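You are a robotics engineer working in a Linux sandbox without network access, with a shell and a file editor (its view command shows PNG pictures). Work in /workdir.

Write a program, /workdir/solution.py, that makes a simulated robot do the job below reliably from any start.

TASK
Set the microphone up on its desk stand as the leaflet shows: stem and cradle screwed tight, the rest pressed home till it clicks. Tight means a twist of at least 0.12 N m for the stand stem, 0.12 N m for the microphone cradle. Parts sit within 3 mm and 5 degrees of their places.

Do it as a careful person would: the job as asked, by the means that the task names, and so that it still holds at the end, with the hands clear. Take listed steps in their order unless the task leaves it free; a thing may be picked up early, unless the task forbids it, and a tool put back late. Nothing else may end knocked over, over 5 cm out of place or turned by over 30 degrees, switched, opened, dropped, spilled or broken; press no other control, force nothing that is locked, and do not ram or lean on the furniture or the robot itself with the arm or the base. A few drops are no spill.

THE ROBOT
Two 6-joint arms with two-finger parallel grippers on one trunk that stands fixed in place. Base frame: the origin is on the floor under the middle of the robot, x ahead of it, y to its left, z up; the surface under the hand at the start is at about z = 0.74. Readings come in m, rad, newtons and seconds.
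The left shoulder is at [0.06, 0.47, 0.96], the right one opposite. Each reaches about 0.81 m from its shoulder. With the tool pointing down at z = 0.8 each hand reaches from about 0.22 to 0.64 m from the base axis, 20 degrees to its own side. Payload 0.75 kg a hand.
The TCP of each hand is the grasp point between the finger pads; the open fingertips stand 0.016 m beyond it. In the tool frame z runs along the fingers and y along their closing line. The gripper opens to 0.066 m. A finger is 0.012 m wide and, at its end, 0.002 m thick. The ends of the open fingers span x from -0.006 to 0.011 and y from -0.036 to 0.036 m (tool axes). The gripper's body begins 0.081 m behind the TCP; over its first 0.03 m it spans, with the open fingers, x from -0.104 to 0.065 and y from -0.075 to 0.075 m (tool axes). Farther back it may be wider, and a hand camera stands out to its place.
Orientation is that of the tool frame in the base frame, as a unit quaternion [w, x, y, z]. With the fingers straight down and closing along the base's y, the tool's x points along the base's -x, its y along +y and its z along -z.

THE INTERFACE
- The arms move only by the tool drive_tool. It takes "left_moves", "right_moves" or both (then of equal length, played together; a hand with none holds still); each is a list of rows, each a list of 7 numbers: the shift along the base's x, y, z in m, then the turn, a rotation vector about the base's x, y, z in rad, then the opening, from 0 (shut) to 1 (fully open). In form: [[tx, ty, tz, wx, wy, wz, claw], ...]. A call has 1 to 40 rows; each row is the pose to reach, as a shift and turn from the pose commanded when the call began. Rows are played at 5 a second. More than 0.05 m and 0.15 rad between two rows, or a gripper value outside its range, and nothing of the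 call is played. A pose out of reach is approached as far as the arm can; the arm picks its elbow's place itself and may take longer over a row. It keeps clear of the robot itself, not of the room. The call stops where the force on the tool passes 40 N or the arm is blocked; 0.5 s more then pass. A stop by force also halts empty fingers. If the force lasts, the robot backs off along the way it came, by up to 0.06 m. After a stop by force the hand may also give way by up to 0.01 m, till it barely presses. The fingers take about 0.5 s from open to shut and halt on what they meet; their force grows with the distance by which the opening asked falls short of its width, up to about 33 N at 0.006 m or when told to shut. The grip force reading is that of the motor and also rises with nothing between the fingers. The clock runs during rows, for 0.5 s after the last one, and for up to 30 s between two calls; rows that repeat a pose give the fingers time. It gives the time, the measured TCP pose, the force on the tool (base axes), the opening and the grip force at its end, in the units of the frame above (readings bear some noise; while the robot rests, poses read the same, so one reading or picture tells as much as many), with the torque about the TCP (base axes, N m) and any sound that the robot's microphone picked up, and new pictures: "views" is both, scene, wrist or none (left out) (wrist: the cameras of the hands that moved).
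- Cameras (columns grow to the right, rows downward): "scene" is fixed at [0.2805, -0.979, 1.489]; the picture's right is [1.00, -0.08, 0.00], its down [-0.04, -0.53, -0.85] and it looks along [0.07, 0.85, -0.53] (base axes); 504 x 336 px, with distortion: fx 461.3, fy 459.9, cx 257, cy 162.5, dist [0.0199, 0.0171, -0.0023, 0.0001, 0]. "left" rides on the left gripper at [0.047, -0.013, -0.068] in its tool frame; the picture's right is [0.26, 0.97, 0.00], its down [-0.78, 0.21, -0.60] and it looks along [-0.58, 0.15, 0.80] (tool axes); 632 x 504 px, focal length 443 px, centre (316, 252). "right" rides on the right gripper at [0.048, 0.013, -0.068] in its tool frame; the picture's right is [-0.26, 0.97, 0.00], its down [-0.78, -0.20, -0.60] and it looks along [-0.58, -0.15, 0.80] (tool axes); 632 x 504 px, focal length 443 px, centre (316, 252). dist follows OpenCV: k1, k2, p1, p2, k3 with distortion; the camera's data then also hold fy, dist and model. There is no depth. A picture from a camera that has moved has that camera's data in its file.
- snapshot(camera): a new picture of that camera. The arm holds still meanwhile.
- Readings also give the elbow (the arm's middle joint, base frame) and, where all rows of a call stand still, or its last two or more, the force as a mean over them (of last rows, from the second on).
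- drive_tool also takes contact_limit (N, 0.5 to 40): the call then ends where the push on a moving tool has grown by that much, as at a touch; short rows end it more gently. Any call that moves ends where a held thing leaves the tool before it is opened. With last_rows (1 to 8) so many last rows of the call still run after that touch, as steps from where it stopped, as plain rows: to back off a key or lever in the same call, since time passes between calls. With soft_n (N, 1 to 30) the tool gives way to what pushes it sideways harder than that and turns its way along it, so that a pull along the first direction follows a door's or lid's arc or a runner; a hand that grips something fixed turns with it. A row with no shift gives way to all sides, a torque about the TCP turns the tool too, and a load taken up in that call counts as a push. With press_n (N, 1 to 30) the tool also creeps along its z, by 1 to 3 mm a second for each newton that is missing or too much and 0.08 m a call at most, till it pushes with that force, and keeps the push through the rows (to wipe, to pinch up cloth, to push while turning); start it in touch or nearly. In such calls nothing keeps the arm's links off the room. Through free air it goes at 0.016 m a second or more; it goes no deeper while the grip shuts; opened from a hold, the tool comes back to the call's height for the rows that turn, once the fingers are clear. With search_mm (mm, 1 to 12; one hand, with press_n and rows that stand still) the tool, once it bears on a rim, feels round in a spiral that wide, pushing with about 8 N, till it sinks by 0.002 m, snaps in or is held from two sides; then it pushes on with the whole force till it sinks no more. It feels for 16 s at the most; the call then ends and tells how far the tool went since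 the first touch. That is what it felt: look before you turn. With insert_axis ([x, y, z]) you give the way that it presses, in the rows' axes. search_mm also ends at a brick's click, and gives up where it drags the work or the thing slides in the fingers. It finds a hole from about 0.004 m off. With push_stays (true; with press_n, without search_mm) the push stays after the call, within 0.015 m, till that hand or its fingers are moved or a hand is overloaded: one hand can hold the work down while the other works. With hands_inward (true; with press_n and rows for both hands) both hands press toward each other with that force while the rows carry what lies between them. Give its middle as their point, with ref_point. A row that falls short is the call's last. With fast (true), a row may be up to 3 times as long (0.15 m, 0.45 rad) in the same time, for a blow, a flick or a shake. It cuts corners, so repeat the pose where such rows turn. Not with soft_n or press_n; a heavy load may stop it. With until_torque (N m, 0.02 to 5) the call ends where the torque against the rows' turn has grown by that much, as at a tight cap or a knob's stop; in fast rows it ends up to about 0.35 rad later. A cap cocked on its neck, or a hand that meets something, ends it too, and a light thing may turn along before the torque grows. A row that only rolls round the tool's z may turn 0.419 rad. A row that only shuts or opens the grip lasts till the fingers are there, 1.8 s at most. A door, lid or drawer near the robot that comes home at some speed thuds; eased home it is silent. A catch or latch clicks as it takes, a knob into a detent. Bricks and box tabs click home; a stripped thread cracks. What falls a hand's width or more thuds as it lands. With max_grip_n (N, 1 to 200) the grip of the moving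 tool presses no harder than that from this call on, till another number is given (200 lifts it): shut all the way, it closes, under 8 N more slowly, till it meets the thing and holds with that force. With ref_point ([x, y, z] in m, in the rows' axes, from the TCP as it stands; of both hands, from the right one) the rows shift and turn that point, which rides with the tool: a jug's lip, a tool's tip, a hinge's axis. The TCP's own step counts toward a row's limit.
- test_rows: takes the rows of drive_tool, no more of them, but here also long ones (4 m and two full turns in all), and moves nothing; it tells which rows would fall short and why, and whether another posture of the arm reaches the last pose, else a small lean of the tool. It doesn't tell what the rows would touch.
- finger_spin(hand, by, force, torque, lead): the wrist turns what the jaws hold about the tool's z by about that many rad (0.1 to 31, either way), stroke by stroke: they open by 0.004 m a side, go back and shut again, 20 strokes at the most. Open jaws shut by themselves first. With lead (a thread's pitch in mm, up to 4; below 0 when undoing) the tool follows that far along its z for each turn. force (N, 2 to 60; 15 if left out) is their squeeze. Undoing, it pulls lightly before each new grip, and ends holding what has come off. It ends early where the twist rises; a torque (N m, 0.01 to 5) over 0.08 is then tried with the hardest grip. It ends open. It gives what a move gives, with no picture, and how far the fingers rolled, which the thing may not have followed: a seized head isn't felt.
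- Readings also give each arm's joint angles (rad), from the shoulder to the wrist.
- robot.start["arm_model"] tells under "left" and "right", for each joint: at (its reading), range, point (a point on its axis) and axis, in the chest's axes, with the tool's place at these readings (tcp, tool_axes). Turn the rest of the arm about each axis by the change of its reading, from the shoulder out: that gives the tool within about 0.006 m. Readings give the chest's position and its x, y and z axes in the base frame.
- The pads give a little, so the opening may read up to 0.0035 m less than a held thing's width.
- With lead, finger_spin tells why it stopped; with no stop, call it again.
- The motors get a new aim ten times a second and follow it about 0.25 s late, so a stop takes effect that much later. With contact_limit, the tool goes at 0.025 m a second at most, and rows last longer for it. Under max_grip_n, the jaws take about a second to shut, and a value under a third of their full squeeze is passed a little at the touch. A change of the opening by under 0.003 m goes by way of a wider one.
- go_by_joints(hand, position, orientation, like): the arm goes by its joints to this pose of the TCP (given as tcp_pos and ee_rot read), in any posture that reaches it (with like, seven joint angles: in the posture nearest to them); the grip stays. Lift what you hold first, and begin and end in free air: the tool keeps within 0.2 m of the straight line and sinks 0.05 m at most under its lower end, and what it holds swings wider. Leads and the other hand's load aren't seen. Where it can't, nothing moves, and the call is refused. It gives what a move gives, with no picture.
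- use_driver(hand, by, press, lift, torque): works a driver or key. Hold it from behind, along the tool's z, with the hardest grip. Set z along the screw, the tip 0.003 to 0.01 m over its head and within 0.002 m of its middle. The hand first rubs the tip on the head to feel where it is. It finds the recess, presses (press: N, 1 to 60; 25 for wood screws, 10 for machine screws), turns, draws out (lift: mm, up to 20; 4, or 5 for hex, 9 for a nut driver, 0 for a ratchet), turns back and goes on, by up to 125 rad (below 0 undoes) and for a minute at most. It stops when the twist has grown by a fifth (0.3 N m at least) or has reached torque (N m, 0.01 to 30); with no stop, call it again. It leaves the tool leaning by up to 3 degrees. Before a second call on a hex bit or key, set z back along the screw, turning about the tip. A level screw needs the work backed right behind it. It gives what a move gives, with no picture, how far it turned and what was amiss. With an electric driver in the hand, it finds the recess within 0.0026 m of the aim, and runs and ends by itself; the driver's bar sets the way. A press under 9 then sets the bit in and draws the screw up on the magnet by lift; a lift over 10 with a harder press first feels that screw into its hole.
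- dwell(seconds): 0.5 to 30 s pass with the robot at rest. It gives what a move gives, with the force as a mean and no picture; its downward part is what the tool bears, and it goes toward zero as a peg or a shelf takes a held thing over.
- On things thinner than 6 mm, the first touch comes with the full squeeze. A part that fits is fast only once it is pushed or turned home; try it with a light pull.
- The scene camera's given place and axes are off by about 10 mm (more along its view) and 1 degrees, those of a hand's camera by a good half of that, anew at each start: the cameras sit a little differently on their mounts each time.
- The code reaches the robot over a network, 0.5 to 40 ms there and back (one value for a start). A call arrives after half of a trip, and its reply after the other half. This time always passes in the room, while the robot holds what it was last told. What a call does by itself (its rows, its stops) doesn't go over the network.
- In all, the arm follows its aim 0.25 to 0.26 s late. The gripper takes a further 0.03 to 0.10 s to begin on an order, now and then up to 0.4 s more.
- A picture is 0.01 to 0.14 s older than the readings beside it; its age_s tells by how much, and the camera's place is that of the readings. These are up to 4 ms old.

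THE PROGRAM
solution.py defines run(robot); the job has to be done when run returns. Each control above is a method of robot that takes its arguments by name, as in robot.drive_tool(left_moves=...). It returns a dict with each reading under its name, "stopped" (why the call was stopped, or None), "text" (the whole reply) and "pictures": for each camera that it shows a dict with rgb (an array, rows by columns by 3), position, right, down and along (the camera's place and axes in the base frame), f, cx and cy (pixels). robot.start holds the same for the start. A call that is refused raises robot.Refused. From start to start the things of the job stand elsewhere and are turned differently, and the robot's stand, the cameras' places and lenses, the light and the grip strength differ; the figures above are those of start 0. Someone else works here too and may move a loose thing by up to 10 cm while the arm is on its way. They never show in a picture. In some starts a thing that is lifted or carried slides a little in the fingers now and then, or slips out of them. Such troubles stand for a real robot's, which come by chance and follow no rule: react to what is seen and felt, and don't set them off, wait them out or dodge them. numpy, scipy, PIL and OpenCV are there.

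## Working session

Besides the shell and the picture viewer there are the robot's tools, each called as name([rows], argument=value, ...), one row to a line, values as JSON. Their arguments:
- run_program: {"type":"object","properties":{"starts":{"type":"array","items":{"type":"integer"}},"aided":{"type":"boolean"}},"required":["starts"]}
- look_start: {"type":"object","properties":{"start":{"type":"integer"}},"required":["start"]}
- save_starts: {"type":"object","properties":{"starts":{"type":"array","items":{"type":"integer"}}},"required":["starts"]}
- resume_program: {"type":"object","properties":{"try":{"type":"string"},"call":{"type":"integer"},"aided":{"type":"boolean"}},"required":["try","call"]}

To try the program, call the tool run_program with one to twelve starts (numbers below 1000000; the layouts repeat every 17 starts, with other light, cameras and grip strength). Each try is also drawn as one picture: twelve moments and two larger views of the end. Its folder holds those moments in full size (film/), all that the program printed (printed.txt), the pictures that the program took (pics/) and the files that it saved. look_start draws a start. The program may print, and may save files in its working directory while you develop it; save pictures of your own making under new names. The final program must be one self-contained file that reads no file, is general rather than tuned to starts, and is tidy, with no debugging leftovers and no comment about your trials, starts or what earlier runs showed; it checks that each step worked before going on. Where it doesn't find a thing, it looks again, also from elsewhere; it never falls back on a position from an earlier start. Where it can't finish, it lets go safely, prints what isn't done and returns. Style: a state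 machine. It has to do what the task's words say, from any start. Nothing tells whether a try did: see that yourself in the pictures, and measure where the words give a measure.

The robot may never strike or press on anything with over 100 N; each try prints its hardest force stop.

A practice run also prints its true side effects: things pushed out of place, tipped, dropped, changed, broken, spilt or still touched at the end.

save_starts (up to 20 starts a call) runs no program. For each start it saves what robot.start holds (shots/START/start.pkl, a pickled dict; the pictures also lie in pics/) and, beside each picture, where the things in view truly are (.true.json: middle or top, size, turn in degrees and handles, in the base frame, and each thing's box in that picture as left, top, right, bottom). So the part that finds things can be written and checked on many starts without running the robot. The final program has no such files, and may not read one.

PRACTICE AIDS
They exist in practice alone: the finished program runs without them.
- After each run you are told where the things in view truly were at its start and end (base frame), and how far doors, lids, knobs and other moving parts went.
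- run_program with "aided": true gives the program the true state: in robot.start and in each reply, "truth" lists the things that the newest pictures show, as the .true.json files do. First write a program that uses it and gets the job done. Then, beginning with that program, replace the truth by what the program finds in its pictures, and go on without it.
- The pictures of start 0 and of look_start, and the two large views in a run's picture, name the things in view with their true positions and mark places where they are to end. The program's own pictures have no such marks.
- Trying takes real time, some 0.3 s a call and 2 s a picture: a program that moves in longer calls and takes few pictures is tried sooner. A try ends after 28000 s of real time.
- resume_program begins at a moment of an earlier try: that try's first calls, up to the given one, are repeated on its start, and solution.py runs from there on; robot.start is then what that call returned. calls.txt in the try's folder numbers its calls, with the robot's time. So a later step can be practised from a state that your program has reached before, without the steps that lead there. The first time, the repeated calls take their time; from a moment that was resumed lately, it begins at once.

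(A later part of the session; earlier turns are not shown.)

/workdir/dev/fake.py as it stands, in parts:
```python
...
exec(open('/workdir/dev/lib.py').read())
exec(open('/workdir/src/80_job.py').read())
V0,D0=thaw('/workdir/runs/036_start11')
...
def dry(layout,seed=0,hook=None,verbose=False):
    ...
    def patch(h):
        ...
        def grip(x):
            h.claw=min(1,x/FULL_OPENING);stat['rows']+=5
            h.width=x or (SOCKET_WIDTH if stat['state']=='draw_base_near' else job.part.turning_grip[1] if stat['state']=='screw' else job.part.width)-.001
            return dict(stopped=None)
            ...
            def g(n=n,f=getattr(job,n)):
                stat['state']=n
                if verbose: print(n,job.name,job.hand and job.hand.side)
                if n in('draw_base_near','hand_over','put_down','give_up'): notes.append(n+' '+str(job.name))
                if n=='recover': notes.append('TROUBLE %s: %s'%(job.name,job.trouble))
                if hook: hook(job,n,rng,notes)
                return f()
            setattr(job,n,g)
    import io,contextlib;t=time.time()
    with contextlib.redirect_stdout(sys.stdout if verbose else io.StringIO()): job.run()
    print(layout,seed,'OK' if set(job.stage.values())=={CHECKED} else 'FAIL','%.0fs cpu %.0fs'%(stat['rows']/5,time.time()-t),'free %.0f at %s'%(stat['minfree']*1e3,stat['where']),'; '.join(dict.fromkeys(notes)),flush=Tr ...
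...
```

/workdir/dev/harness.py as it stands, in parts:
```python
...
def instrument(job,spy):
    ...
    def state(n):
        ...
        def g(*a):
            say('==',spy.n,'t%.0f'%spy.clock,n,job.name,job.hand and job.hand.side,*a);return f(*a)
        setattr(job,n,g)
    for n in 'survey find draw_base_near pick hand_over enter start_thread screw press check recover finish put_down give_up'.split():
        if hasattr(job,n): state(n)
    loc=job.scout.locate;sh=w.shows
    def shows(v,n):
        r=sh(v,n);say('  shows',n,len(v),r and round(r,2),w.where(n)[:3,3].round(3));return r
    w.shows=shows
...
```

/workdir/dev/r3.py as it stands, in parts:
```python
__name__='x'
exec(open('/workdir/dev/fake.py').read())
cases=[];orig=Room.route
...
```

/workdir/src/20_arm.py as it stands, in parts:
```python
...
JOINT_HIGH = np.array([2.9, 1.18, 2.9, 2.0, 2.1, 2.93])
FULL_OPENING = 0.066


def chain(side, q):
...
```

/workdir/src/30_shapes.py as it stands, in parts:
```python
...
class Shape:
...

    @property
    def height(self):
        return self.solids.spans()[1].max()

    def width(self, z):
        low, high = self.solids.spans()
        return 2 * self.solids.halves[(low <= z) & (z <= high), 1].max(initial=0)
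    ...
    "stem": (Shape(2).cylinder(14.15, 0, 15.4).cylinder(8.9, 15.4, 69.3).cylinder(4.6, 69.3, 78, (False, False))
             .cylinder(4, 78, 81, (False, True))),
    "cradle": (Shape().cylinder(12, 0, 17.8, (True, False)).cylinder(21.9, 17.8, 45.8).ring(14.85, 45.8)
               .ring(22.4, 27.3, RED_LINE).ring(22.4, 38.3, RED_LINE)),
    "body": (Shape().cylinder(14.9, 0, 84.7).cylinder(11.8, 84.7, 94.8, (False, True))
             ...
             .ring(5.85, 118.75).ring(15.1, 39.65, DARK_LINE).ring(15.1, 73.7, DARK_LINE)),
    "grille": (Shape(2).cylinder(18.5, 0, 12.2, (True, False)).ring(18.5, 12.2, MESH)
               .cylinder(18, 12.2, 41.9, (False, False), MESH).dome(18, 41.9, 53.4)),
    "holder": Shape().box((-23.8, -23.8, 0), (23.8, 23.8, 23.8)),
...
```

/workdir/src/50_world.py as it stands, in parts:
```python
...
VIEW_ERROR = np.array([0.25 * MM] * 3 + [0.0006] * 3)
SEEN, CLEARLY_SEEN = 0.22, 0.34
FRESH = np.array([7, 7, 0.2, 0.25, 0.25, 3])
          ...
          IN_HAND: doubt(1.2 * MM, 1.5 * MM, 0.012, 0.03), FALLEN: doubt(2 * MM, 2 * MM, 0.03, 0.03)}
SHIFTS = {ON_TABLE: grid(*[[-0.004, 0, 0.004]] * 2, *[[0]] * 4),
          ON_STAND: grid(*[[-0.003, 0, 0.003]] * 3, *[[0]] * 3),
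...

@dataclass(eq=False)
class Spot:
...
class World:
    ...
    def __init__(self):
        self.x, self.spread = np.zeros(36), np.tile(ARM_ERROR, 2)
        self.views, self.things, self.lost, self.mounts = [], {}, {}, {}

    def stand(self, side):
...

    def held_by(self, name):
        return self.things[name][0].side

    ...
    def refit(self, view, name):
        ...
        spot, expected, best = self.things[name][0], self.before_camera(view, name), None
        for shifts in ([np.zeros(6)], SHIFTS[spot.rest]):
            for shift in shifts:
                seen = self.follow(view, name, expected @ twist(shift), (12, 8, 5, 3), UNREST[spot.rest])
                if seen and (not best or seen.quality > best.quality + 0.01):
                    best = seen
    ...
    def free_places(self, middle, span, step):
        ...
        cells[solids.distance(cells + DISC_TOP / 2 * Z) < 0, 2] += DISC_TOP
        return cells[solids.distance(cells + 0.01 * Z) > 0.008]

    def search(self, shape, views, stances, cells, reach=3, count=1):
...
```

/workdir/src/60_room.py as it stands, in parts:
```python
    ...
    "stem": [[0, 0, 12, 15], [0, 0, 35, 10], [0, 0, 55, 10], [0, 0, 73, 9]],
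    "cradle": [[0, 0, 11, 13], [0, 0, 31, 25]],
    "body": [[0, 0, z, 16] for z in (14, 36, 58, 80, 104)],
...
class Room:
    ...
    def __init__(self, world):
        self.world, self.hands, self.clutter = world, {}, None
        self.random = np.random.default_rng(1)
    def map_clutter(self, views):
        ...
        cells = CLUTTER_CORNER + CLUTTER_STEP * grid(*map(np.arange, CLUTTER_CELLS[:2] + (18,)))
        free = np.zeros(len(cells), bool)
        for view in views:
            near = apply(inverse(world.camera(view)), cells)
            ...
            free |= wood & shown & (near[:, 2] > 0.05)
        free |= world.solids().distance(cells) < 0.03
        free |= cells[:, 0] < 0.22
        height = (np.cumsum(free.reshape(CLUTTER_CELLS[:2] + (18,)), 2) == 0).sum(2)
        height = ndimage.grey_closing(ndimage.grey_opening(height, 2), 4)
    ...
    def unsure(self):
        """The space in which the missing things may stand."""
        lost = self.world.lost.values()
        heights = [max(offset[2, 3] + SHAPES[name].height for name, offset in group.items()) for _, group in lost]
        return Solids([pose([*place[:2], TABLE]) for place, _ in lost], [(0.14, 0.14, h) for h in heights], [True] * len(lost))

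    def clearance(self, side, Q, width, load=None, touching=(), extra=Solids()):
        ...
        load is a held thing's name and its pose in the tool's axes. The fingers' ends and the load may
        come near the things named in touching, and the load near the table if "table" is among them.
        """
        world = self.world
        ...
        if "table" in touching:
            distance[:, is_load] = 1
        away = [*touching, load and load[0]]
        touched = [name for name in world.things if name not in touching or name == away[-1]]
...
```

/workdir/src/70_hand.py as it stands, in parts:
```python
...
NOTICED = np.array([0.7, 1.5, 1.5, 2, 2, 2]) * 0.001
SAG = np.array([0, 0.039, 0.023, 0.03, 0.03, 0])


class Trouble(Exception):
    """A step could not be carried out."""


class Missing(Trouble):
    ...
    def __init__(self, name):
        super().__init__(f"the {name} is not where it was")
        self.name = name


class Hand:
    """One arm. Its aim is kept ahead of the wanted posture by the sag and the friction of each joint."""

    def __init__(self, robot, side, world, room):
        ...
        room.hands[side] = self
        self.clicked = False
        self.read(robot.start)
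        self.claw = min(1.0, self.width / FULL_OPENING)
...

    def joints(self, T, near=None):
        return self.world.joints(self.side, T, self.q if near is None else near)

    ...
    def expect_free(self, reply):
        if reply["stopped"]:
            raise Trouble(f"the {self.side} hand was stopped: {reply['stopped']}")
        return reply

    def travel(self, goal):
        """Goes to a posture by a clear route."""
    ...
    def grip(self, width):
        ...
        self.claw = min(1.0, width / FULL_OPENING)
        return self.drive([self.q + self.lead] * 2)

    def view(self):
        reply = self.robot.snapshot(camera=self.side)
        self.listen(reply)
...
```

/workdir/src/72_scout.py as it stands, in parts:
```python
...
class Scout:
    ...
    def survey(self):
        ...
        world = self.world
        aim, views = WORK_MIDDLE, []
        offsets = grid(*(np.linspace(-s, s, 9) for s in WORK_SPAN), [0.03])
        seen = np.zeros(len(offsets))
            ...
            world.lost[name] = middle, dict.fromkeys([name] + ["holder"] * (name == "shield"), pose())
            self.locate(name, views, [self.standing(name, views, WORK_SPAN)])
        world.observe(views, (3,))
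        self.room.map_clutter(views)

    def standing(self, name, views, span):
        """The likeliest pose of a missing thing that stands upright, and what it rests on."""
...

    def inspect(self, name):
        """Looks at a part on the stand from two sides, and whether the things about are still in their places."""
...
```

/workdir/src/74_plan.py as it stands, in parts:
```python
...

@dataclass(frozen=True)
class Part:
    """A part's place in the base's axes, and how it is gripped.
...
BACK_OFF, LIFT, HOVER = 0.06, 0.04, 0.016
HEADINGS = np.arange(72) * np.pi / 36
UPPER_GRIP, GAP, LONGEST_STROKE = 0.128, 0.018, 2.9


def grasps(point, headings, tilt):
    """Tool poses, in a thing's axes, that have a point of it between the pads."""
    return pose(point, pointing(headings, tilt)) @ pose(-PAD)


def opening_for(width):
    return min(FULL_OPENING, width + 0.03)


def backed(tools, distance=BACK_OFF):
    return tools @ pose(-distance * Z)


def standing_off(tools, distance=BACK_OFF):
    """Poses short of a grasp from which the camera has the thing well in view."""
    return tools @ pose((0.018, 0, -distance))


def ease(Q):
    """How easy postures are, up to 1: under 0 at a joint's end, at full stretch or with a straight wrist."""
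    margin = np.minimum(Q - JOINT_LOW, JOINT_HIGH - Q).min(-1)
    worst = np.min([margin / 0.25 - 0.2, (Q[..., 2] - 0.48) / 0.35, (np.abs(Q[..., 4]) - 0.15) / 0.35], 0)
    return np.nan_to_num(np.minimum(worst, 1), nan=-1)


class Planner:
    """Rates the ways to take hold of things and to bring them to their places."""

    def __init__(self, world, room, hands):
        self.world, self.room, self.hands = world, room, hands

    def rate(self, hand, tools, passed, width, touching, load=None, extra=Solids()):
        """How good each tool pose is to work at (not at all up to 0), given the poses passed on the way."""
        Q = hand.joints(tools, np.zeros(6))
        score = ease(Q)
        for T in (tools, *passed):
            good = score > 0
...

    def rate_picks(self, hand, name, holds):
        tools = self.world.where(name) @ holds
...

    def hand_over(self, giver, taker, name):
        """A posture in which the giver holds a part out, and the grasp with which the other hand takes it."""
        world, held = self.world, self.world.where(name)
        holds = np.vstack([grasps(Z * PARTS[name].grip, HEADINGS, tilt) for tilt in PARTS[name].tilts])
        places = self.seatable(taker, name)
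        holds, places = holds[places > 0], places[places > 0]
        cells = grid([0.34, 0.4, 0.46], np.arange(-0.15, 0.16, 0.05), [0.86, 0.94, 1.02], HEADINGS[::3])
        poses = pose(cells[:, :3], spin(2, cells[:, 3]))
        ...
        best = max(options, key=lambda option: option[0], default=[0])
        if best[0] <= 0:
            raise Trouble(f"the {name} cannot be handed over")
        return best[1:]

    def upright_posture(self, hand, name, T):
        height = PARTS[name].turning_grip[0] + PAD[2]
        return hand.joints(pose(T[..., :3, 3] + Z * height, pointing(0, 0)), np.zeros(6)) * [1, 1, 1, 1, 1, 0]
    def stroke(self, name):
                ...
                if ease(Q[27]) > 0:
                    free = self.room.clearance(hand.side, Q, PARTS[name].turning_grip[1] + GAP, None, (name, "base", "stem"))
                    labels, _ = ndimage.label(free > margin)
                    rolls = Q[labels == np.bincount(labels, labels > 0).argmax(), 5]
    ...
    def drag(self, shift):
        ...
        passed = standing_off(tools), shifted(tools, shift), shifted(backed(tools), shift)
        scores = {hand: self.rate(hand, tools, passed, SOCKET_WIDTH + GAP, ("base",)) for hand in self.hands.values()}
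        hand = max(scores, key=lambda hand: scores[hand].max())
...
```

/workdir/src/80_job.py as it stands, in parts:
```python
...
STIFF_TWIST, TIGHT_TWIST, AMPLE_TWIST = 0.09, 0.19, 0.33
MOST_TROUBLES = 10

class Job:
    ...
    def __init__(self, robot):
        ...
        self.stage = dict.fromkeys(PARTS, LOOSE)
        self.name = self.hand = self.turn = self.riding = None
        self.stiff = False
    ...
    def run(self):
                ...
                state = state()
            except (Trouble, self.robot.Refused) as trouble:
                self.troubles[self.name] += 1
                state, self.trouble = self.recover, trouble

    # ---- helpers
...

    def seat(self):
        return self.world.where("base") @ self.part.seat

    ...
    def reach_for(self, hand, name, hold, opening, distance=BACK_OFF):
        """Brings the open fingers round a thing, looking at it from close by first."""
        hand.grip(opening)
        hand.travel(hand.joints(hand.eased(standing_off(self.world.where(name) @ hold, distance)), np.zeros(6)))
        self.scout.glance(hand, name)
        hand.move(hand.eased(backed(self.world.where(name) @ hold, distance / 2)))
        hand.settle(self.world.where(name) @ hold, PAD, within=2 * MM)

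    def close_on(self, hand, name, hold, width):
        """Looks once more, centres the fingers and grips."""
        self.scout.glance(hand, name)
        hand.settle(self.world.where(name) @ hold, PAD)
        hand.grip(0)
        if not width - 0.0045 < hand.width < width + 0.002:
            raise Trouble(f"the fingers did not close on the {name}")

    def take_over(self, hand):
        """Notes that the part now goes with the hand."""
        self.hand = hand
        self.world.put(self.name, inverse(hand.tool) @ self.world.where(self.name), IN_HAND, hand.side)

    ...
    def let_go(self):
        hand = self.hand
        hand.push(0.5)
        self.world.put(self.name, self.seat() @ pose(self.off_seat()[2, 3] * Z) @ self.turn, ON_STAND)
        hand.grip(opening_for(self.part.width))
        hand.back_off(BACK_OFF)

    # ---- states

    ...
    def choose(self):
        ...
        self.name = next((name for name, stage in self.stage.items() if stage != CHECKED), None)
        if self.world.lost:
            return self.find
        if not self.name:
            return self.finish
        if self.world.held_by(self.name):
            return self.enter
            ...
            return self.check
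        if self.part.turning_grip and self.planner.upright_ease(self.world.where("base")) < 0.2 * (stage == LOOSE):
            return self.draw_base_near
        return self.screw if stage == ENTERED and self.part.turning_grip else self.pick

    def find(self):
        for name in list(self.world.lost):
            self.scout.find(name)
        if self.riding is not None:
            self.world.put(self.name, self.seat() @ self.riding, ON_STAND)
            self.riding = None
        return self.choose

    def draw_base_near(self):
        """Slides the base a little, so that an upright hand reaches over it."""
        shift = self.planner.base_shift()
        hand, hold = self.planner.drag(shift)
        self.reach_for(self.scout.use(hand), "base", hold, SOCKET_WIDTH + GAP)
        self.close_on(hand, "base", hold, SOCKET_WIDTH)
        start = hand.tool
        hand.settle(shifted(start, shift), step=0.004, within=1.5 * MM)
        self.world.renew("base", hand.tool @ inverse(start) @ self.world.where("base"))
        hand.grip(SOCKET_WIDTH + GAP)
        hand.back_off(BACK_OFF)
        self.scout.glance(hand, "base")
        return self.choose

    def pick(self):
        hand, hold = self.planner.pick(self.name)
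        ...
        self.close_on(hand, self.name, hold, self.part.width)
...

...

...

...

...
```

```bash
cd /workdir && export OMP_NUM_THREADS=1 OPENBLAS_NUM_THREADS=1 && cat > /tmp/e5.py <<'EOF'
exec(open('/workdir/dev/ed.py').read())
edit('30_shapes.py',("Shape().cylinder(12, 0, 17.8, (True, False)).cylinder(21.9, 17.8, 45.8).ring(14.85, 45.8)\n","Shape().cylinder(14.2, 0, 17.8, (True, False)).cylinder(21.9, 17.8, 45.8).ring(14.85, 45.8)\n"),
("               .ring(22.4, 27.3, RED_LINE)","               .ring(4.7, 0).ring(22.4, 27.3, RED_LINE)"),
(".cylinder(4, 78, 81, (False, True))),",".cylinder(4, 78, 81, (False, True)).ring(4.5, 0)),"),
(".ring(18.5, 12.2, MESH)\n",".ring(18.5, 12.2, MESH).ring(12, 0)\n"))
edit('50_world.py',("""        self.x, self.spread = np.zeros(36), np.tile(ARM_ERROR, 2)
        self.views, self.things, self.lost, self.mounts = [], {}, {}, {}
""","""        self.views, self.mounts = [], {}
        self.forget()

    def forget(self):
        self.x, self.spread = np.zeros(36), np.tile(ARM_ERROR, 2)
        self.things, self.lost = {}, {}
        for view in self.views:
            view.sightings, view.block = {}, None
"""),
("""    def held_by(self, name):
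""","""    def rest(self, name):
        return self.things[name][0].rest if name in self.things else None

    def held_by(self, name):
"""),
("""        for shifts in ([np.zeros(6)], SHIFTS[spot.rest]):
            for shift in shifts:
                seen = self.follow(view, name, expected @ twist(shift), (12, 8, 5, 3), UNREST[spot.rest])
""","""        rounds = [[expected], expected @ pose(SHIFTS[spot.rest])]
        if spot.side:
            rounds.append(inverse(self.mount(spot.side)) @ SLIDES @ self.spot_pose(spot))
        for starts in rounds:
            for T in starts:
                seen = self.follow(view, name, T, (12, 8, 5, 3), UNREST[spot.rest])
"""))
swap('50_world.py',"SHIFTS = {","@dataclass(eq=False)",'''SHIFTS = {ON_TABLE: grid(*[[-0.004, 0, 0.004]] * 2, [0]), ON_STAND: grid(*[[-0.003, 0, 0.003]] * 3),
          IN_HAND: grid(*[[-0.003, 0, 0.003]] * 2, np.arange(-0.012, 0.005, 0.004)), FALLEN: grid(*[[-0.005, 0, 0.005]] * 3)}
SLIDES = np.array([pose(PAD + (x, 0, z), spin(1, angle)) @ pose(-PAD)
                   for x, z, angle in grid([-0.005, 0, 0.005], [0, 0.005], [-0.36, -0.24, -0.12, 0.12, 0.24, 0.36])])


''')
edit('20_arm.py',("FULL_OPENING = 0.066\n","FULL_OPENING = 0.066\nPAD = np.array([2.5, 0, 6]) * MM\n"))
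edit('60_room.py',('"cradle": [[0, 0, 11, 13],','"cradle": [[0, 0, 12, 15],'),
("self.world, self.hands, self.clutter = world, {}, None","self.world, self.hands, self.clutter, self.free = world, {}, None, False"),
("""        free = np.zeros(len(cells), bool)
""","""        free = self.free | (world.solids().distance(cells) < 0.03) | (cells[:, 0] < 0.22)
"""),
("""        free |= world.solids().distance(cells) < 0.03
        free |= cells[:, 0] < 0.22
""","""        self.free = free
"""),
("""        lost = self.world.lost.values()
        heights = [max(offset[2, 3] + SHAPES[name].height for name, offset in group.items()) for _, group in lost]
        return Solids([pose([*place[:2], TABLE]) for place, _ in lost], [(0.14, 0.14, h) for h in heights], [True] * len(lost))
""","""        lost = self.world.lost.values()
        heights = [max(offset[2, 3] + SHAPES[name].height for name, offset in group.items()) for _, group in lost]
        return Solids([pose(place) for place, _ in lost], [(0.14, 0.14, h) for h in heights], [True] * len(lost))
"""),
("""        come near the things named in touching, and the load near the table if "table" is among them.
""","""        come near the things named in touching, and near the table if "table" is among them.
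"""),
("""            distance[:, is_load] = 1
""","""            distance[:, may_touch] = np.where(is_load, 1, radii + 3 * (distance - radii))[:, may_touch]
"""))
edit('70_hand.py',('''    """A step could not be carried out."""
''','''    """A step could not be carried out."""
    weight = 1
'''),
('''class Hand:
''','''class NotFound(Trouble):
    """A thing is nowhere to be seen."""
    weight = 4


class Hand:
'''),
("self.clicked = False\n        self.read(robot.start)","self.clicked, self.gripped = False, 0\n        self.read(robot.start)"),
("""    def joints(self, T, near=None):
""","""    @property
    def has_dropped(self):
        return self.load and self.width < min(self.gripped / 2, 0.004)

    def joints(self, T, near=None):
"""),
("""            raise Trouble(f"the {self.side} hand was stopped: {reply['stopped']}")
""","""            raise Trouble(f"the {self.side} hand was stopped: {reply['stopped']}")
        if self.has_dropped:
            raise Trouble(f"the {self.load[0]} has slipped out")
"""),
("""        return self.drive([self.q + self.lead] * 2)
""","""        self.drive([self.q + self.lead] * 2)
        self.gripped = max(self.width, 0.003)
"""))

# ---- scout
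edit('72_scout.py',("""        aim, views = WORK_MIDDLE, []
""","""        world.forget()
        aim, views = WORK_MIDDLE, []
"""),
("""            self.locate(name, views, [self.standing(name, views, WORK_SPAN)])
""","""            self.adopt(name, views, self.best_fit(name, views, [self.standing(name, views, middle, WORK_SPAN)]), CLEARLY_SEEN)
"""))
swap('72_scout.py',"    def standing(self","    def inspect(",'''    def standing(self, name, views, middle, span):
        """The likeliest pose of a thing that stands upright within span of the middle, and what it rests on."""
        world = self.world
        rough = SHAPES[{"shield": "rod", "base": "disc"}.get(name, name)]
        T, = world.search(rough, views, pose()[None], world.free_places(middle, span, 0.004))
        if rough is not SHAPES[name]:
            T, = world.search(SHAPES[name], views, turned(0.05), T[:3, 3] + grid(*[[-0.002, 0, 0.002]] * 2, [0]))
        return T, ON_TABLE if T[2, 3] == TABLE else FALLEN

    def guesses(self, name, views, middle, span):
        """The ways in which a missing thing may have come to rest: upright, in its holder, on the stand or fallen."""
        world, shape = self.world, SHAPES[name]
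        yield self.standing(name, views, middle, span)
        if name == "shield" and "holder" in world.things:
            yield world.where("holder"), ON_STAND
        if name in PARTS and "base" in world.things and PARTS[name].partner in world.group("base"):
            heights = grid([0], [0], np.arange(0, PARTS[name].entry + 0.003, 0.002))
            yield world.search(shape, views, world.where("base")[None] @ PARTS[name].seat, heights)[0], ON_STAND
        for pitch in FALLEN_PITCHES.get(name, ()):
            stances = turned(0.26 if pitch < np.pi else 7) @ shape.stance(pitch)
            for T in world.search(shape, views, stances, world.free_places(middle, span, 0.006), 5, 6):
                yield world.polish(shape, views, T, self.random), FALLEN

    def best_fit(self, name, views, guesses):
        """Fits a missing thing to the views from each guess. Returns the best fit's quality, pose and rest."""
        world, fits = self.world, []
        known = dict(world.things)
        for T, rest in guesses:
            self.suppose(name, views, T, rest)
            fits.append((world.shows(views, name) or 0, world.where(name), rest))
            world.things = dict(known)
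        world.observe(views, (4,))
        return max(fits, key=lambda fit: fit[0])

    def suppose(self, name, views, T, rest):
        world = self.world
        world.put(name, T, rest, spread=FRESH if rest == ON_TABLE else 4)
        for other, offset in world.lost[name][1].items():
            if rest == ON_TABLE or name == "base":
                world.fix(other, name, offset)
        world.observe(views, (5, 4))

    def adopt(self, name, views, fit, least):
        """Notes a missing thing's place if the fit's quality is at least so good."""
        if fit[0] > least:
            self.suppose(name, views, *fit[1:])
            del self.world.lost[name]
        return fit[0] > least

    def look_round(self, name, aim, span, count, ranges, turn=0):
        """Takes pictures of the table about an aim and fits a missing thing to them. Returns the views and the fit."""
        hands = sorted(self.hands.values(), key=lambda hand: (bool(hand.load), np.linalg.norm(SHOULDER[hand.side] - aim)))
        cells = aim + grid(*[np.linspace(-span, span, 7)] * 2, [0.03])
        views = self.tour(self.use(hands[turn]), aim, cells, np.zeros(len(cells)), count, ranges)
        if not views:
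            return views, (0,)
        self.world.observe(views)
        return views, self.best_fit(name, views, self.guesses(name, views, aim, (span, span)))

    def find(self, name):
        """Looks for a missing thing, from farther afield each time, and checks from close by what looks like it."""
        middle = np.r_[self.world.lost[name][0][:2], TABLE]
        for attempt, span in enumerate((0.15, 0.22, 0.35)):
            views, fit = self.look_round(name, middle, span, 3 + attempt, (0.3 + 0.03 * attempt, 0.48), attempt % 2)
            if fit[0] > SEEN:
                place = apply(fit[1], SHAPES[name].height / 2 * Z[None])[0]
                self.world.lost[name] = np.r_[place[:2], self.world.lost[name][0][2]], self.world.lost[name][1]
                if fit[0] < SURELY_SEEN or fit[2] == FALLEN:
                    near = 0.18 + SHAPES[name].height / 2
                    close, check = self.look_round(name, np.r_[place[:2], TABLE], 0.036, 3, (near, near + 0.1))
                    views, fit = views + close, check if close else fit
                if self.adopt(name, views, fit, (SEEN + CLEARLY_SEEN) / 2):
                    return self.room.map_clutter(views)
        raise NotFound(f"the {name} cannot be found")

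''')
edit('50_world.py',("SEEN, CLEARLY_SEEN = 0.22, 0.34","SEEN, CLEARLY_SEEN, SURELY_SEEN = 0.22, 0.34, 0.45"),
("""        return cells[solids.distance(cells + 0.01 * Z) > 0.008]
""","""        room = solids.distance(cells + 0.01 * Z)
        return cells[room >= min(0.008, room.max())]
"""))

# ---- planner
swap('74_plan.py',"@dataclass(frozen=True)\nclass Part","def backed(",'''HEADINGS = np.arange(72) * np.pi / 36
BACK_OFF, LIFT, HOVER = 0.06, 0.04, 0.016
SOCKET = np.array([0.0601, 0, 0.028])
HIGHEST_SEATING_GRIP, GAP, LONGEST_STROKE = 0.113, 0.018, 2.9


@dataclass(frozen=True)
class Grip:
    """A way to hold a part: at a height on its axis, with the tool tilted from straight above.

    The fingers stay short of their usual depth by short, and may come from every stride-th heading.
    """
    height: float
    tilt: float
    cost: float
    short: float = 0.0
    stride: int = 1

    def holds(self):
        return backed(grasps(Z * self.height, HEADINGS[::self.stride], self.tilt), self.short)


def usual_grips(height, *tilts):
    return [Grip(height, tilt, 0.12 * i) for i, tilt in enumerate(tilts)]


def spare_grips(height, *tilts, **how):
    """Grips for a part that has fallen over, with the camera on either side of it."""
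    return [Grip(height, sign * tilt, 1.2 - 0.2 * sign + 0.12 * i, **how) for sign in (1, -1) for i, tilt in enumerate(tilts)]


@dataclass(frozen=True)
class Part:
    """A part's place in the base's axes, and how it is gripped.

    Lowered on to its partner, it can meet the rim at entry over its seat, and is past the rim at inside.
    """
    partner: str
    seat: np.ndarray
    entry: float
    inside: float
    grips: list
    turning_height: float = None


PARTS = {
    "stem": Part("base", pose(Z * 0.021), 0.0089, 0.0058,
                 usual_grips(0.04, 0, 0.3, 0.6, 0.9, 1.2) + spare_grips(0.048, 1.2, 1.4, 1.67, 2, short=0.003), 0.014),
    "cradle": Part("stem", pose(Z * 0.0908), 0.0102, 0.0067,
                   usual_grips(0.029, 0, 0.3, 0.6, 0.9) + spare_grips(0.031, 1.05, 1.25, 1.57, 1.9, 2.2), 0.028),
    "body": Part("cradle", pose(Z * 0.112), 0.026, 0.02,
                 usual_grips(0.062, 0.6, 0.3, 0.9, 1.2) + spare_grips(0.06, 1.05, 1.25, 1.57, 1.9, short=0.001)),
    "grille": Part("body", pose(Z * 0.197), 0.034, 0.024,
                   usual_grips(0.024, 0.6, 0.9, 0.3) + spare_grips(0.026, 1, 1.25, 1.57, 1.9, 2.25)),
    "shield": Part("base", pose((0.0601, 0, 0.013)), 0.014, 0.009,
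                   usual_grips(0.078, 1.25, 1.4) + usual_grips(0.128, 1.25, 1.4)
                   + spare_grips(0.052, 1.25, 1.4, 1.6, 1.9, short=0.005, stride=18)),
}


def grasps(point, headings, tilt):
    """Tool poses, in a thing's axes, that have a point of it between the pads."""
    return pose(point, pointing(headings, tilt)) @ pose(-PAD)


def width_in(name, hold):
    """The width of a thing where a tool pose in its axes has it between the pads."""
    return SHAPES[name].width(apply(hold, PAD[None])[0, 2])


def opening_for(name, hold):
    return min(FULL_OPENING, width_in(name, hold) + 0.03)


''')
swap('74_plan.py',"    def rate_picks(self","    def hand_over(",'''    def rate_picks(self, hand, name, T, holds):
        """Rates taking up a part that is at T with each of some holds of one grip."""
        tools = T @ holds
        passed = standing_off(tools), backed(tools, BACK_OFF / 2), shifted(tools, LIFT * Z)
        return self.rate(hand, tools, passed, opening_for(name, holds[0]), (name, "table"))

    def rate_places(self, hand, name, hold, turns):
        """Rates seating a part that is held in one way, turned about its axis by each of the turns."""
        part = PARTS[name]
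        if hold[2, 3] > HIGHEST_SEATING_GRIP:
            return np.full(len(turns), -9.0)
        tools = self.world.where("base") @ part.seat @ pose(R=spin(2, turns)) @ hold
        above = shifted(tools, Z * (part.entry + HOVER))
        score = self.rate(hand, tools, [above, backed(tools), backed(tools, BACK_OFF / 2)], opening_for(name, hold), (name,))
        carried = self.rate(hand, above, [], width_in(name, hold), (part.partner, "base"), (name, inverse(hold)))
        return np.minimum(score, carried + 0.3)

    def seatable(self, hand, name, grip):
        """How good each hold of a grip is for seating a part. Only the shield cannot be turned freely."""
        score = self.rate_places(hand, name, grip.holds()[0], HEADINGS)
        score = np.maximum(score, np.roll(score, 36)) if name == "shield" else np.full(len(score), score.max())
        return score[::grip.stride]

    def best_pick(self, name, T, places):
        """The best way to take up a part that is at T, as its score, hand and hold.

        places has each hand's and grip's scores for seating. A hold that cannot seat it is the last
        choice, unless it is a high one, which leaves room for the other hand.
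        """
        options = [(-np.inf, None, None)]
        for (hand, grip), seating in places.items():
            holds = grip.holds()
            picks = self.rate_picks(hand, name, T, holds)
            direct = np.minimum(picks, seating) + 0.2 * (picks + seating) - grip.cost
            score = np.where(seating > 0, direct, 0.7 * picks - 5 * (grip.height < HIGHEST_SEATING_GRIP))
            options += [(score[i], hand, holds[i]) for i in np.flatnonzero(picks > 0)]
        return max(options, key=lambda option: option[0])

    def places(self, name):
        return {(hand, grip): self.seatable(hand, name, grip) for hand in self.hands.values() for grip in PARTS[name].grips}

    def pick(self, name):
        _, hand, hold = self.best_pick(name, self.world.where(name), self.places(name))
        if not hand:
            raise Trouble(f"no hand can take up the {name}")
        return hand, hold

    def place(self, hand, name):
        """The best turn about its axis with which to seat a held part, or None."""
        turns = np.array([0, np.pi]) if name == "shield" else HEADINGS
        score = self.rate_places(hand, name, inverse(self.world.where(name)), turns)
        return pose(R=spin(2, turns[score.argmax()])) if score.max() > 0 else None

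    def put_down(self, hand, name):
        """A free place and a stance for a held part, if possible one from which it can be taken up for seating."""
        world, shape, held = self.world, SHAPES[name], self.world.where(name)
        hold, pitch = inverse(held), FALLEN_PITCHES[name][0]
        level = pose(R=spin(2, np.array([0, np.pi]) + (name != "shield") * np.arctan2(hold[0, 1], hold[1, 1])))
        stances = np.array([*shape.stance(pitch) @ level] + [pose()] * (name != "shield"))
        cells = np.r_[world.where("base")[:2, 3] * [0, 1], 0] + WORK_MIDDLE + grid(*(np.arange(-s, s, 0.04) for s in WORK_SPAN), [0])
        poses = shifted((turned(0.52)[:, None] @ stances).reshape(-1, 1, 4, 4), cells).reshape(-1, 4, 4)
        tools = poses @ hold
        score = self.rate(hand, tools, [shifted(tools, LIFT * Z), backed(tools)], opening_for(name, hold), ("table",), (name, held))
        good = np.flatnonzero(score > max(0, 0.7 * score.max()))
        if not len(good):
            raise Trouble(f"there is no place to put the {name} down")
        places = {key: seating for key, seating in self.places(name).items() if seating.max() > 0}
        some = poses[self.room.random.permutation(good)[:30]]
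        return max(some, key=lambda T: self.best_pick(name, T, places)[0])

''')
edit('74_plan.py',('''        holds = np.vstack([grasps(Z * PARTS[name].grip, HEADINGS, tilt) for tilt in PARTS[name].tilts])
        places = self.seatable(taker, name)
        holds, places = holds[places > 0], places[places > 0]
''','''        grips = PARTS[name].grips[:2]
        holds = np.vstack([grip.holds() for grip in grips])
        places = np.concatenate([self.seatable(taker, name, grip) for grip in grips])
        holds, places = holds[places > 0], places[places > 0]
        if not len(holds):
            return None
'''),
('''the grasp with which the other hand takes it."""''','''the hold with which the other hand takes it, or None."""'''),
('''        if best[0] <= 0:
            raise Trouble(f"the {name} cannot be handed over")
        return best[1:]
''','''        return best[1:] if best[0] > 0 else None
'''),
("PARTS[name].turning_grip[0] + PAD[2]","PARTS[name].turning_height + PAD[2]"),
("""                    free = self.room.clearance(hand.side, Q, PARTS[name].turning_grip[1] + GAP, None, (name, "base", "stem"))
""","""                    width = SHAPES[name].width(PARTS[name].turning_height)
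                    free = self.room.clearance(hand.side, Q, width + GAP, None, (name, "base", "stem"))
"""),
("SOCKET_WIDTH + GAP, (","width_in(\"base\", holds[0]) + GAP, ("))
EOF
python /tmp/e5.py; python dev/z3.py 2>&1 | tail -3; grep -n "turning_grip\|SOCKET_WIDTH\|part.width\|riding" src/*.py | cut -c1-140 | wc -l
```

```text
    for run in sorted(glob.glob('/workdir/runs/%s_*'%sys.argv[1])):
                                                     ~~~~~~~~^^^
IndexError: list index out of range
20
```

```bash
cd /workdir && export OMP_NUM_THREADS=1 OPENBLAS_NUM_THREADS=1 && grep -h "grip w" runs/037_start*/log.txt | sort | uniq -c | head -8; python - <<'EOF'
import pickle
d=pickle.load(open('/workdir/runs/037_start19/state.pkl','rb'))
for n,k,r in d['log'][155:161]: print(n,r.get('left_gripper_width'),r.get('left_finger_force'),r.get('stopped'),r.get('heard'),r.get('left_tcp_pos'),r.get('clock'))
print(d['log'][157][2]['text'][:300])
EOF
```

```text
      1      grip w0.0000
      1      grip w0.0050
      1      grip w0.0052
      2      grip w0.0053
      1      grip w0.0054
      1      grip w0.0057
      1      grip w0.0168
      1      grip w0.0169
snapshot None None None None None None
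drive_tool 0.042 33.3 None None [0.3076, 0.0545, 0.7772] 287.5
drive_tool 0.0 25.3 stopped in row 7 (left hand): the held thing left the tool; the commanded pose is now the measured one None [0.3076, 0.0546, 0.8166] 290.3
drive_tool 0.0 25.6 None None [0.3077, 0.0546, 0.8167] 291.2
drive_tool 0.0 25.3 None None [0.3077, 0.0545, 0.8168] 293.5
drive_tool 0.0 25.4 None None [0.3078, 0.0544, 0.8168] 294.4
clock: 290.3
left_tcp_pos: [0.3076, 0.0546, 0.8166]
left_ee_rot: [0.142, 0.359, 0.921, -0.052]
left_wrist_force: [-1.7, 4.1, -1.0]
left_wrist_torque: [-0.17, -0.14, -0.04]
left_gripper_width: 0.0
left_finger_force: 25.3
left_joint angles: [1.075, 0.492, 0.0, 1.761, -0.18, 0.611, 0.463]
left_elbow: [
```

```bash
cd /workdir && export OMP_NUM_THREADS=1 OPENBLAS_NUM_THREADS=1 && cat > /tmp/e6.py <<'EOF'
exec(open('/workdir/dev/ed.py').read())
edit('70_hand.py',("self.clicked, self.gripped = False, 0","self.clicked = False"),
("self.width < min(self.gripped / 2, 0.004)","self.width < 0.002"),
("""        self.gripped = max(self.width, 0.003)
""",""),
("""    def view(self):
""",'''    def clear_out(self):
        """Loosens the fingers and draws them back from whatever they are at."""
        self.grip(max(self.claw * FULL_OPENING, self.width + GAP * (self.claw == 0)))
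        self.withdraw(-0.09 * self.tool[:3, 2])

    def view(self):
'''),
("""SAG = np.array([0, 0.039, 0.023, 0.03, 0.03, 0])
""","""SAG = np.array([0, 0.039, 0.023, 0.03, 0.03, 0])
GAP = 0.018
"""),
('''    weight = 1
''','''    weight, missing = 1, None
'''),("        self.name = name\n","        self.missing = name\n"))
edit('74_plan.py',("HIGHEST_SEATING_GRIP, GAP, LONGEST_STROKE = 0.113, 0.018, 2.9","HIGHEST_SEATING_GRIP, LONGEST_STROKE = 0.113, 2.9"))
f='80_job.py'
edit(f,("self.name = self.hand = self.turn = self.riding = None","self.name = self.hand = self.turn = self.missing = None"),
("MOST_TROUBLES = 10","MOST_TROUBLES = 12"),
("""            except (Trouble, self.robot.Refused) as trouble:
                self.troubles[self.name] += 1
                state, self.trouble = self.recover, trouble
""","""            except Exception as trouble:
                print("Trouble:", trouble)
                self.missing = getattr(trouble, "missing", self.missing)
                self.troubles[self.name] += getattr(trouble, "weight", 1)
                state = self.recover if self.troubles[self.name] < 2 * MOST_TROUBLES else self.finish
"""),
("""    def seat(self):
""","""    @property
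    def opening(self):
        \"\"\"How far the fingers open to let go of the held part.\"\"\"
        return opening_for(self.name, inverse(self.world.where(self.name)))

    def seat(self):
"""),
("def close_on(self, hand, name, hold, width):","def close_on(self, hand, name, hold):"),
("if not width - 0.0045 < hand.width < width + 0.002:","if not -0.0045 < hand.width - width_in(name, hold) < 0.002:"),
("""        hand = self.hand
        hand.push(0.5)
""","""        hand, opening = self.hand, self.opening
        hand.push(0.5)
"""),
("""        hand.grip(opening_for(self.part.width))
        hand.back_off(BACK_OFF)

""",'''        hand.grip(opening)
        hand.back_off(BACK_OFF)

    def set_down(self):
        """Puts the held part on a free spot of the table."""
        hand, opening, held = self.scout.use(self.hand), self.opening, self.world.where(self.name)
        T = self.planner.put_down(hand, self.name)
        hand.travel(hand.joints(shifted(T @ inverse(held), LIFT * Z), np.zeros(6)))
        self.scout.glance(hand, self.name)
        held = self.world.where(self.name)
        hand.settle(shifted(T @ inverse(held), 0.005 * Z), held[:3, 3], 2 * MM, 0.006)
        hand.follow([hand.joints(shifted(T @ inverse(held), -MM * Z))], 2, hold=2)
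        self.world.put(self.name, shifted(T, ((hand.tool @ held)[:3, 3] - T[:3, 3]) * [1, 1, 0]),
                       ON_TABLE if lean_of(T) < 0.1 else FALLEN, spread=2)
        hand.grip(opening)
        hand.back_off(BACK_OFF)

'''),
("""        if self.world.lost:
            return self.find
        if not self.name:
            return self.finish
""","""        if not self.name or self.troubles[self.name] > MOST_TROUBLES:
            return self.finish
        if self.world.lost:
            return self.find
"""),
("if self.part.turning_grip and self.planner.upright_ease","if self.part.turning_height and self.planner.upright_ease"),
("stage == ENTERED and self.part.turning_grip else","stage == ENTERED and self.part.turning_height else"),
("self.start_thread if part.turning_grip else","self.start_thread if part.turning_height else"),
("""passed, opening_for(self.part.width), (self.name,))""","""passed, self.opening, (self.name,))"""),
("""        height, width = self.part.turning_grip
""","""        width = SHAPES[self.name].width(self.part.turning_height)
"""),
("""        if self.turn is None:
            return self.hand_over
""","""        if self.turn is None:
            return self.hand_over if self.name == "shield" else self.put_down
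"""))
swap(f,"    def find(self","    def enter(self",'''    def find(self):
        for name in sorted(self.world.lost, key=lambda name: name != "base"):
            self.scout.find(name)
        if self.world.rest(self.name) != ON_STAND:
            self.stage[self.name] = LOOSE
        return self.choose

    def draw_base_near(self):
        """Slides the base a little, so that an upright hand reaches over it."""
        world, shift = self.world, self.planner.base_shift()
        hand, hold = self.planner.drag(shift)
        opening = width_in("base", hold) + GAP
        self.reach_for(self.scout.use(hand), "base", hold, opening)
        self.close_on(hand, "base", hold)
        start = hand.tool
        hand.settle(shifted(start, shift), step=0.004, within=1.5 * MM)
        for name in ["base"] + [self.name] * (world.rest(self.name) == ON_STAND):
            world.renew(name, hand.tool @ inverse(start) @ world.where(name))
        hand.grip(opening)
        hand.back_off(BACK_OFF)
        self.scout.glance(hand, "base")
        return self.choose

    def pick(self):
        hand, hold = self.planner.pick(self.name)
        self.reach_for(self.scout.use(hand), self.name, hold, opening_for(self.name, hold))
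        self.close_on(hand, self.name, hold)
        self.take_over(hand)
        if self.stage[self.name] == ENTERED:
            self.turn = pose(R=spin(2, yaw_of(self.off_seat())))
            return self.press
        hand.move(shifted(hand.tool, LIFT * Z), step=0.006)
        self.scout.glance(hand, self.name)
        return self.enter

    def put_down(self):
        """Puts the part down in order to take it up in a better way."""
        self.troubles[self.name] += 1
        self.set_down()
        return self.choose

    def hand_over(self):
        giver, opening = self.hand, self.opening
        taker = next(hand for hand in self.hands.values() if hand is not giver)
        if not (plan := self.planner.hand_over(giver, taker, self.name)):
            return self.put_down
        posture, hold = plan
        giver.travel(posture)
        self.scout.glance(giver, self.name)
        held = self.world.things[self.name]
        self.world.put(self.name, giver.tool @ self.world.where(self.name), IN_HAND, spread=2)
        try:
            self.reach_for(taker, self.name, hold, opening_for(self.name, hold))
            self.close_on(taker, self.name, hold)
        except Exception as trouble:
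            self.world.things[self.name] = held
            raise Trouble(f"the {self.name} was not handed over: {trouble}")
        giver.grip(opening)
        self.take_over(taker)
        giver.back_off(BACK_OFF)
        self.scout.glance(taker, self.name)
        self.troubles[self.name] += 1
        return self.choose

''')
swap(f,"    def recover(self","def run(robot)",'''    def recover(self):
        """Gets the hands clear after a failed step and notes what has gone missing."""
        world, name = self.world, self.name
        if name is None:
            return self.survey
        for hand in sorted(self.hands.values(), key=lambda hand: bool(hand.load)):
            if hand.load:
                hand.grip(0)
            if hand.has_dropped:
                place = (hand.tool @ hand.load[1])[:3, 3]
                world.lose(name, np.r_[place[:2], TABLE])
                self.stage[name] = LOOSE
            if not hand.load:
                hand.clear_out()
            elif self.stage[name] == ENTERED:
                self.let_go()
            else:
                hand.withdraw(0.03 * Z)
        stand = ["base", name] if world.rest(name) == ON_STAND else []
        for missing in stand if self.missing in stand else [self.missing]:
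            if missing in world.things and not world.held_by(missing):
                world.lose(missing, world.where(missing)[:3, 3])
        self.missing = None
        return self.choose

    def finish(self):
        """Puts down what is still held, takes the hands away and tells how the job stands."""
        for hand in sorted(self.hands.values(), key=lambda hand: not hand.load):
            steps = [self.set_down, hand.lower_load, hand.clear_out] if hand.load else []
            for step in steps + [lambda: self.scout.park(hand)]:
                try:
                    step()
                except Exception as trouble:
                    print("Trouble:", trouble)
        left = [f"the {name} is {stage}" for name, stage in self.stage.items() if stage != CHECKED]
        print("Not done: " + "; ".join(left) + "." if left else "The microphone is set up.")


''')
edit('70_hand.py',("""    def clear_out(self):
""",'''    def lower_load(self):
        """Lowers what is held straight down till it touches something."""
        if load := self.load:
            height = SHAPES[load[0]].solids.placed(self.tool @ load[1]).spans()[0].min() - TABLE
            self.follow(self.line(self.eased(shifted(self.tool, -height * Z))), contact_limit=5)
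            self.world.put(load[0], self.tool @ load[1], FALLEN)

    def clear_out(self):
'''))
edit('/workdir/dev/fake.py',("h.width=x or (SOCKET_WIDTH if stat['state']=='draw_base_near' else job.part.turning_grip[1] if stat['state']=='screw' else job.part.width)-.001",
"n='base' if stat['state']=='draw_base_near' else job.name;h.width=x or (h.width if h.load else width_in(n,inverse(w.where(n))@h.tool)-.001)"),
("notes.append('TROUBLE %s: %s'%(job.name,job.trouble))","notes.append('TROUBLE %s: %s'%(job.name,OUT.getvalue().strip().split('Trouble:')[-1]))"),
("sys.stdout if verbose else io.StringIO()","OUT"),("    import io,contextlib;t=time.time()","    import io,contextlib;t=time.time();OUT=io.StringIO()"),
("if verbose: print(n,job.name,job.hand and job.hand.side)","if verbose: print(n,job.name,job.hand and job.hand.side,file=sys.stderr)"),
("""                return f()
""","""                try: return f()
                except Trouble: raise
                except Exception: traceback.print_exc();raise
"""))
edit('/workdir/dev/harness.py',("""*a);return f(*a)
""","""*a)
            try: return f(*a)
            except Trouble as t: say('  TROUBLE',t);raise
            except Exception: print(traceback.format_exc()[-700:]);raise
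"""),("loc=job.scout.locate;sh=w.shows","sh=w.shows"),
("r=sh(v,n);say('  shows',n,len(v),r and round(r,2),w.where(n)[:3,3].round(3));return r","r=sh(v,n);r and r>.2 and say('  shows',n,len(v),round(r,2),w.where(n)[:3,3].round(3),np.degrees(lean_of(w.where(n))).round());return r"))
EOF
python /tmp/e6.py; (python dev/fake.py 'range(0,17,2)' > /tmp/f0.txt 2>&1 & python dev/fake.py 'range(1,17,2)' > /tmp/f1.txt 2>&1; wait); cat /tmp/f0.txt /tmp/f1.txt | cut -c1-220
```

```text
0 0 OK 530s cpu 9s free 6 at press body ['g', 'press', 'lower'] hand_over shield
2 0 OK 491s cpu 6s free 6 at press body ['g', 'press', 'lower'] hand_over shield
4 0 OK 506s cpu 7s free 6 at press body ['g', 'press', 'lower'] hand_over shield
6 0 OK 540s cpu 8s free 6 at press body ['g', 'press', 'lower'] draw_base_near stem; hand_over shield
8 0 OK 515s cpu 7s free 2 at screw stem ['screw', 'reach_for', 'move'] RANGE pick grille [ 0.7   0.96  1.17 -2.02 -0.33  1.8 ]; hand_over shield
10 0 OK 494s cpu 8s free 6 at press body ['g', 'press', 'lower'] 
12 0 OK 518s cpu 8s free 6 at press body ['g', 'press', 'lower'] hand_over shield
14 0 OK 515s cpu 8s free 5 at pick grille ['g', 'pick', 'move'] hand_over shield
16 0 OK 521s cpu 8s free 5 at start_thread stem ['let_go', 'back_off', 'move'] draw_base_near stem; hand_over shield
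1 0 OK 483s cpu 7s free 1 at screw stem ['screw', 'reach_for', 'move'] hand_over shield
3 0 OK 527s cpu 7s free 6 at press body ['g', 'press', 'lower'] draw_base_near stem; hand_over shield
5 0 OK 492s cpu 5s free 4 at screw stem ['screw', 'back_off', 'move'] 
7 0 OK 531s cpu 7s free 4 at start_thread cradle ['let_go', 'back_off', 'move'] draw_base_near stem; hand_over shield
9 0 OK 545s cpu 6s free 3 at start_thread cradle ['run', 'g', 'start_thread'] hand_over shield
11 0 OK 492s cpu 7s free 6 at press body ['g', 'press', 'lower'] 
13 0 OK 538s cpu 9s free 6 at press body ['g', 'press', 'lower'] hand_over shield
15 0 OK 536s cpu 8s free 6 at press body ['g', 'press', 'lower'] draw_base_near stem; hand_over shield
```

```bash
cd /workdir && export OMP_NUM_THREADS=1 OPENBLAS_NUM_THREADS=1 && cat > dev/fall.py <<'EOF'
__name__='x';exec(open('/workdir/dev/fake.py').read())
def hook(job,n,rng,notes):
    w=job.world;done=job.__dict__.setdefault('fell',set())
    if n=='pick' and job.name not in done:
        name=job.name;done.add(name);p=w.where(name)[:3,3];del w.things[name];sh=SHAPES[name]
        for _ in range(300):
            pitch=rng.choice(FALLEN_PITCHES[name],p=[.75,.25] if len(FALLEN_PITCHES[name])>1 else [1]);a=rng.uniform(0,7)
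            T=pose(p+rng.uniform(.03,.12)*np.array([np.cos(a),np.sin(a),0]),spin(2,rng.uniform(0,7)))@sh.stance(pitch)
            b=np.array(LOAD_BALLS[name])*MM;c=apply(T,b[:,:3])
            if (w.solids().distance(c)>b[:,3]).all() and c[:,0].min()>.22 and c[:,0].max()<.68: break
        w.put(name,T,FALLEN);notes.append('|%s %.1f %s'%(name,pitch,T[:2,3].round(2)))
for seed in eval(sys.argv[2]):
    for L in eval(sys.argv[1]): dry(L,seed,hook,len(sys.argv)>3)
EOF
(python dev/fall.py 'range(0,17,2)' '[0]' > /tmp/f0.txt 2>&1 & python dev/fall.py 'range(1,17,2)' '[0]' > /tmp/f1.txt 2>&1; wait); cat /tmp/f0.txt /tmp/f1.txt | cut -c1-420
```

```text
0 0 FAIL 220s cpu 8s free 8 at start_thread stem ['let_go', 'back_off', 'move'] |stem 1.7 [0.43 0.27]; |cradle 3.1 [ 0.4  -0.14]; TROUBLE cradle:  no hand can take up the cradle
2 0 OK 568s cpu 10s free 6 at press body ['g', 'press', 'lower'] |stem 1.7 [0.51 0.23]; |cradle 1.6 [0.3  0.01]; |body 1.6 [0.4  0.06]; |grille 3.1 [ 0.37 -0.15]; put_down grille; |shield 1.6 [0.38 0.13]; hand_over shield
4 0 FAIL 213s cpu 6s free 7 at start_thread stem ['let_go', 'back_off', 'move'] |stem 1.7 [ 0.27 -0.33]; |cradle 3.1 [ 0.22 -0.2 ]; TROUBLE cradle:  no hand can take up the cradle
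6 0 FAIL 250s cpu 7s free 7 at pick stem ['reach_for', 'settle', 'move'] draw_base_near stem; |stem 1.7 [0.52 0.23]; |cradle 3.1 [ 0.56 -0.14]; TROUBLE cradle:  no hand can take up the cradle
8 0 FAIL 224s cpu 6s free 2 at screw stem ['screw', 'reach_for', 'move'] |stem 1.7 [ 0.46 -0.04]; |cradle 3.1 [0.28 0.05]; TROUBLE cradle:  no hand can take up the cradle
10 0 OK 584s cpu 14s free 2 at pick stem ['reach_for', 'settle', 'move'] |stem 1.7 [0.57 0.13]; put_down stem; |cradle 1.6 [ 0.59 -0.1 ]; put_down cradle; |body 1.6 [ 0.38 -0.28]; |grille 1.6 [ 0.3  -0.11]; |shield 1.6 [0.37 0.02]; hand_over shield; put_down shield
12 0 FAIL 220s cpu 6s free 7 at start_thread stem ['run', 'g', 'start_thread'] |stem 1.7 [0.35 0.03]; |cradle 1.6 [0.54 0.02]; TROUBLE cradle:  no hand can take up the cradle
14 0 FAIL 453s cpu 8s free 6 at press body ['g', 'press', 'lower'] |stem 1.7 [0.46 0.3 ]; |cradle 1.6 [ 0.28 -0.05]; |body 1.6 [ 0.44 -0.21]; |grille 1.6 [0.64 0.03]; TROUBLE grille:  no hand can take up the grille
16 0 FAIL 409s cpu 8s free 3 at start_thread cradle ['let_go', 'back_off', 'move'] draw_base_near stem; |stem 1.7 [0.37 0.14]; |cradle 1.6 [ 0.51 -0.14]; |body 1.6 [ 0.62 -0.04]; TROUBLE body:  no hand can take up the body
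1 0 OK 546s cpu 11s free 1 at screw stem ['screw', 'reach_for', 'move'] |stem 1.7 [0.41 0.17]; |cradle 1.6 [ 0.35 -0.01]; |body 1.6 [ 0.26 -0.15]; |grille 3.1 [0.5  0.24]; put_down grille; |shield 1.6 [0.44 0.17]; hand_over shield
3 0 OK 554s cpu 8s free 4 at pick grille ['reach_for', 'settle', 'move'] draw_base_near stem; |stem 1.7 [ 0.37 -0.3 ]; put_down stem; |cradle 1.6 [0.45 0.05]; |body 1.6 [ 0.29 -0.28]; |grille 1.6 [ 0.54 -0.01]; |shield 1.6 [0.48 0.06]; hand_over shield
5 0 FAIL 550s cpu 11s free 4 at screw stem ['screw', 'back_off', 'move'] |stem 1.7 [0.4  0.01]; put_down stem; |cradle 1.6 [ 0.64 -0.19]; put_down cradle; RANGE start_thread cradle [ 0.66  0.37  2.05  2.2   0.27 -2.39]; |body 1.6 [0.37 0.07]; |grille 1.6 [ 0.24 -0.14]; |shield 1.6 [ 0.61 -0.14]; TROUBLE shield:  no hand can take up the shield
7 0 OK 597s cpu 12s free 3 at start_thread stem ['let_go', 'back_off', 'move'] draw_base_near stem; |stem 1.7 [ 0.6  -0.24]; put_down stem; |cradle 1.6 [0.53 0.12]; put_down cradle; |body 1.6 [0.3  0.01]; |grille 1.6 [ 0.26 -0.08]; |shield 1.6 [0.33 0.15]; hand_over shield
9 0 FAIL 562s cpu 9s free 5 at screw stem ['screw', 'reach_for', 'move'] |stem 1.7 [0.31 0.14]; |cradle 1.6 [ 0.24 -0.17]; |body 1.6 [ 0.57 -0.23]; |grille 1.6 [ 0.65 -0.19]; put_down grille; |shield 1.6 [ 0.56 -0.11]; TROUBLE shield:  no hand can take up the shield
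11 0 OK 561s cpu 12s free 6 at press body ['g', 'press', 'lower'] |stem 1.7 [ 0.22 -0.23]; |cradle 1.6 [ 0.61 -0.22]; put_down cradle; |body 1.6 [ 0.47 -0.24]; |grille 1.6 [0.54 0.08]; |shield 1.6 [0.58 0.19]; hand_over shield
13 0 FAIL 39s cpu 4s free 102 at finish stem ['<lambda>', 'park', 'travel'] |stem 1.7 [ 0.55 -0.19]; TROUBLE stem:  no hand can take up the stem
15 0 FAIL 557s cpu 12s free 6 at press body ['g', 'press', 'lower'] draw_base_near stem; |stem 1.7 [0.49 0.25]; |cradle 1.6 [ 0.63 -0.12]; put_down cradle; |body 1.6 [ 0.29 -0.11]; |grille 1.6 [0.4  0.08]; |shield 1.6 [0.62 0.23]; TROUBLE shield:  no hand can take up the shield
```

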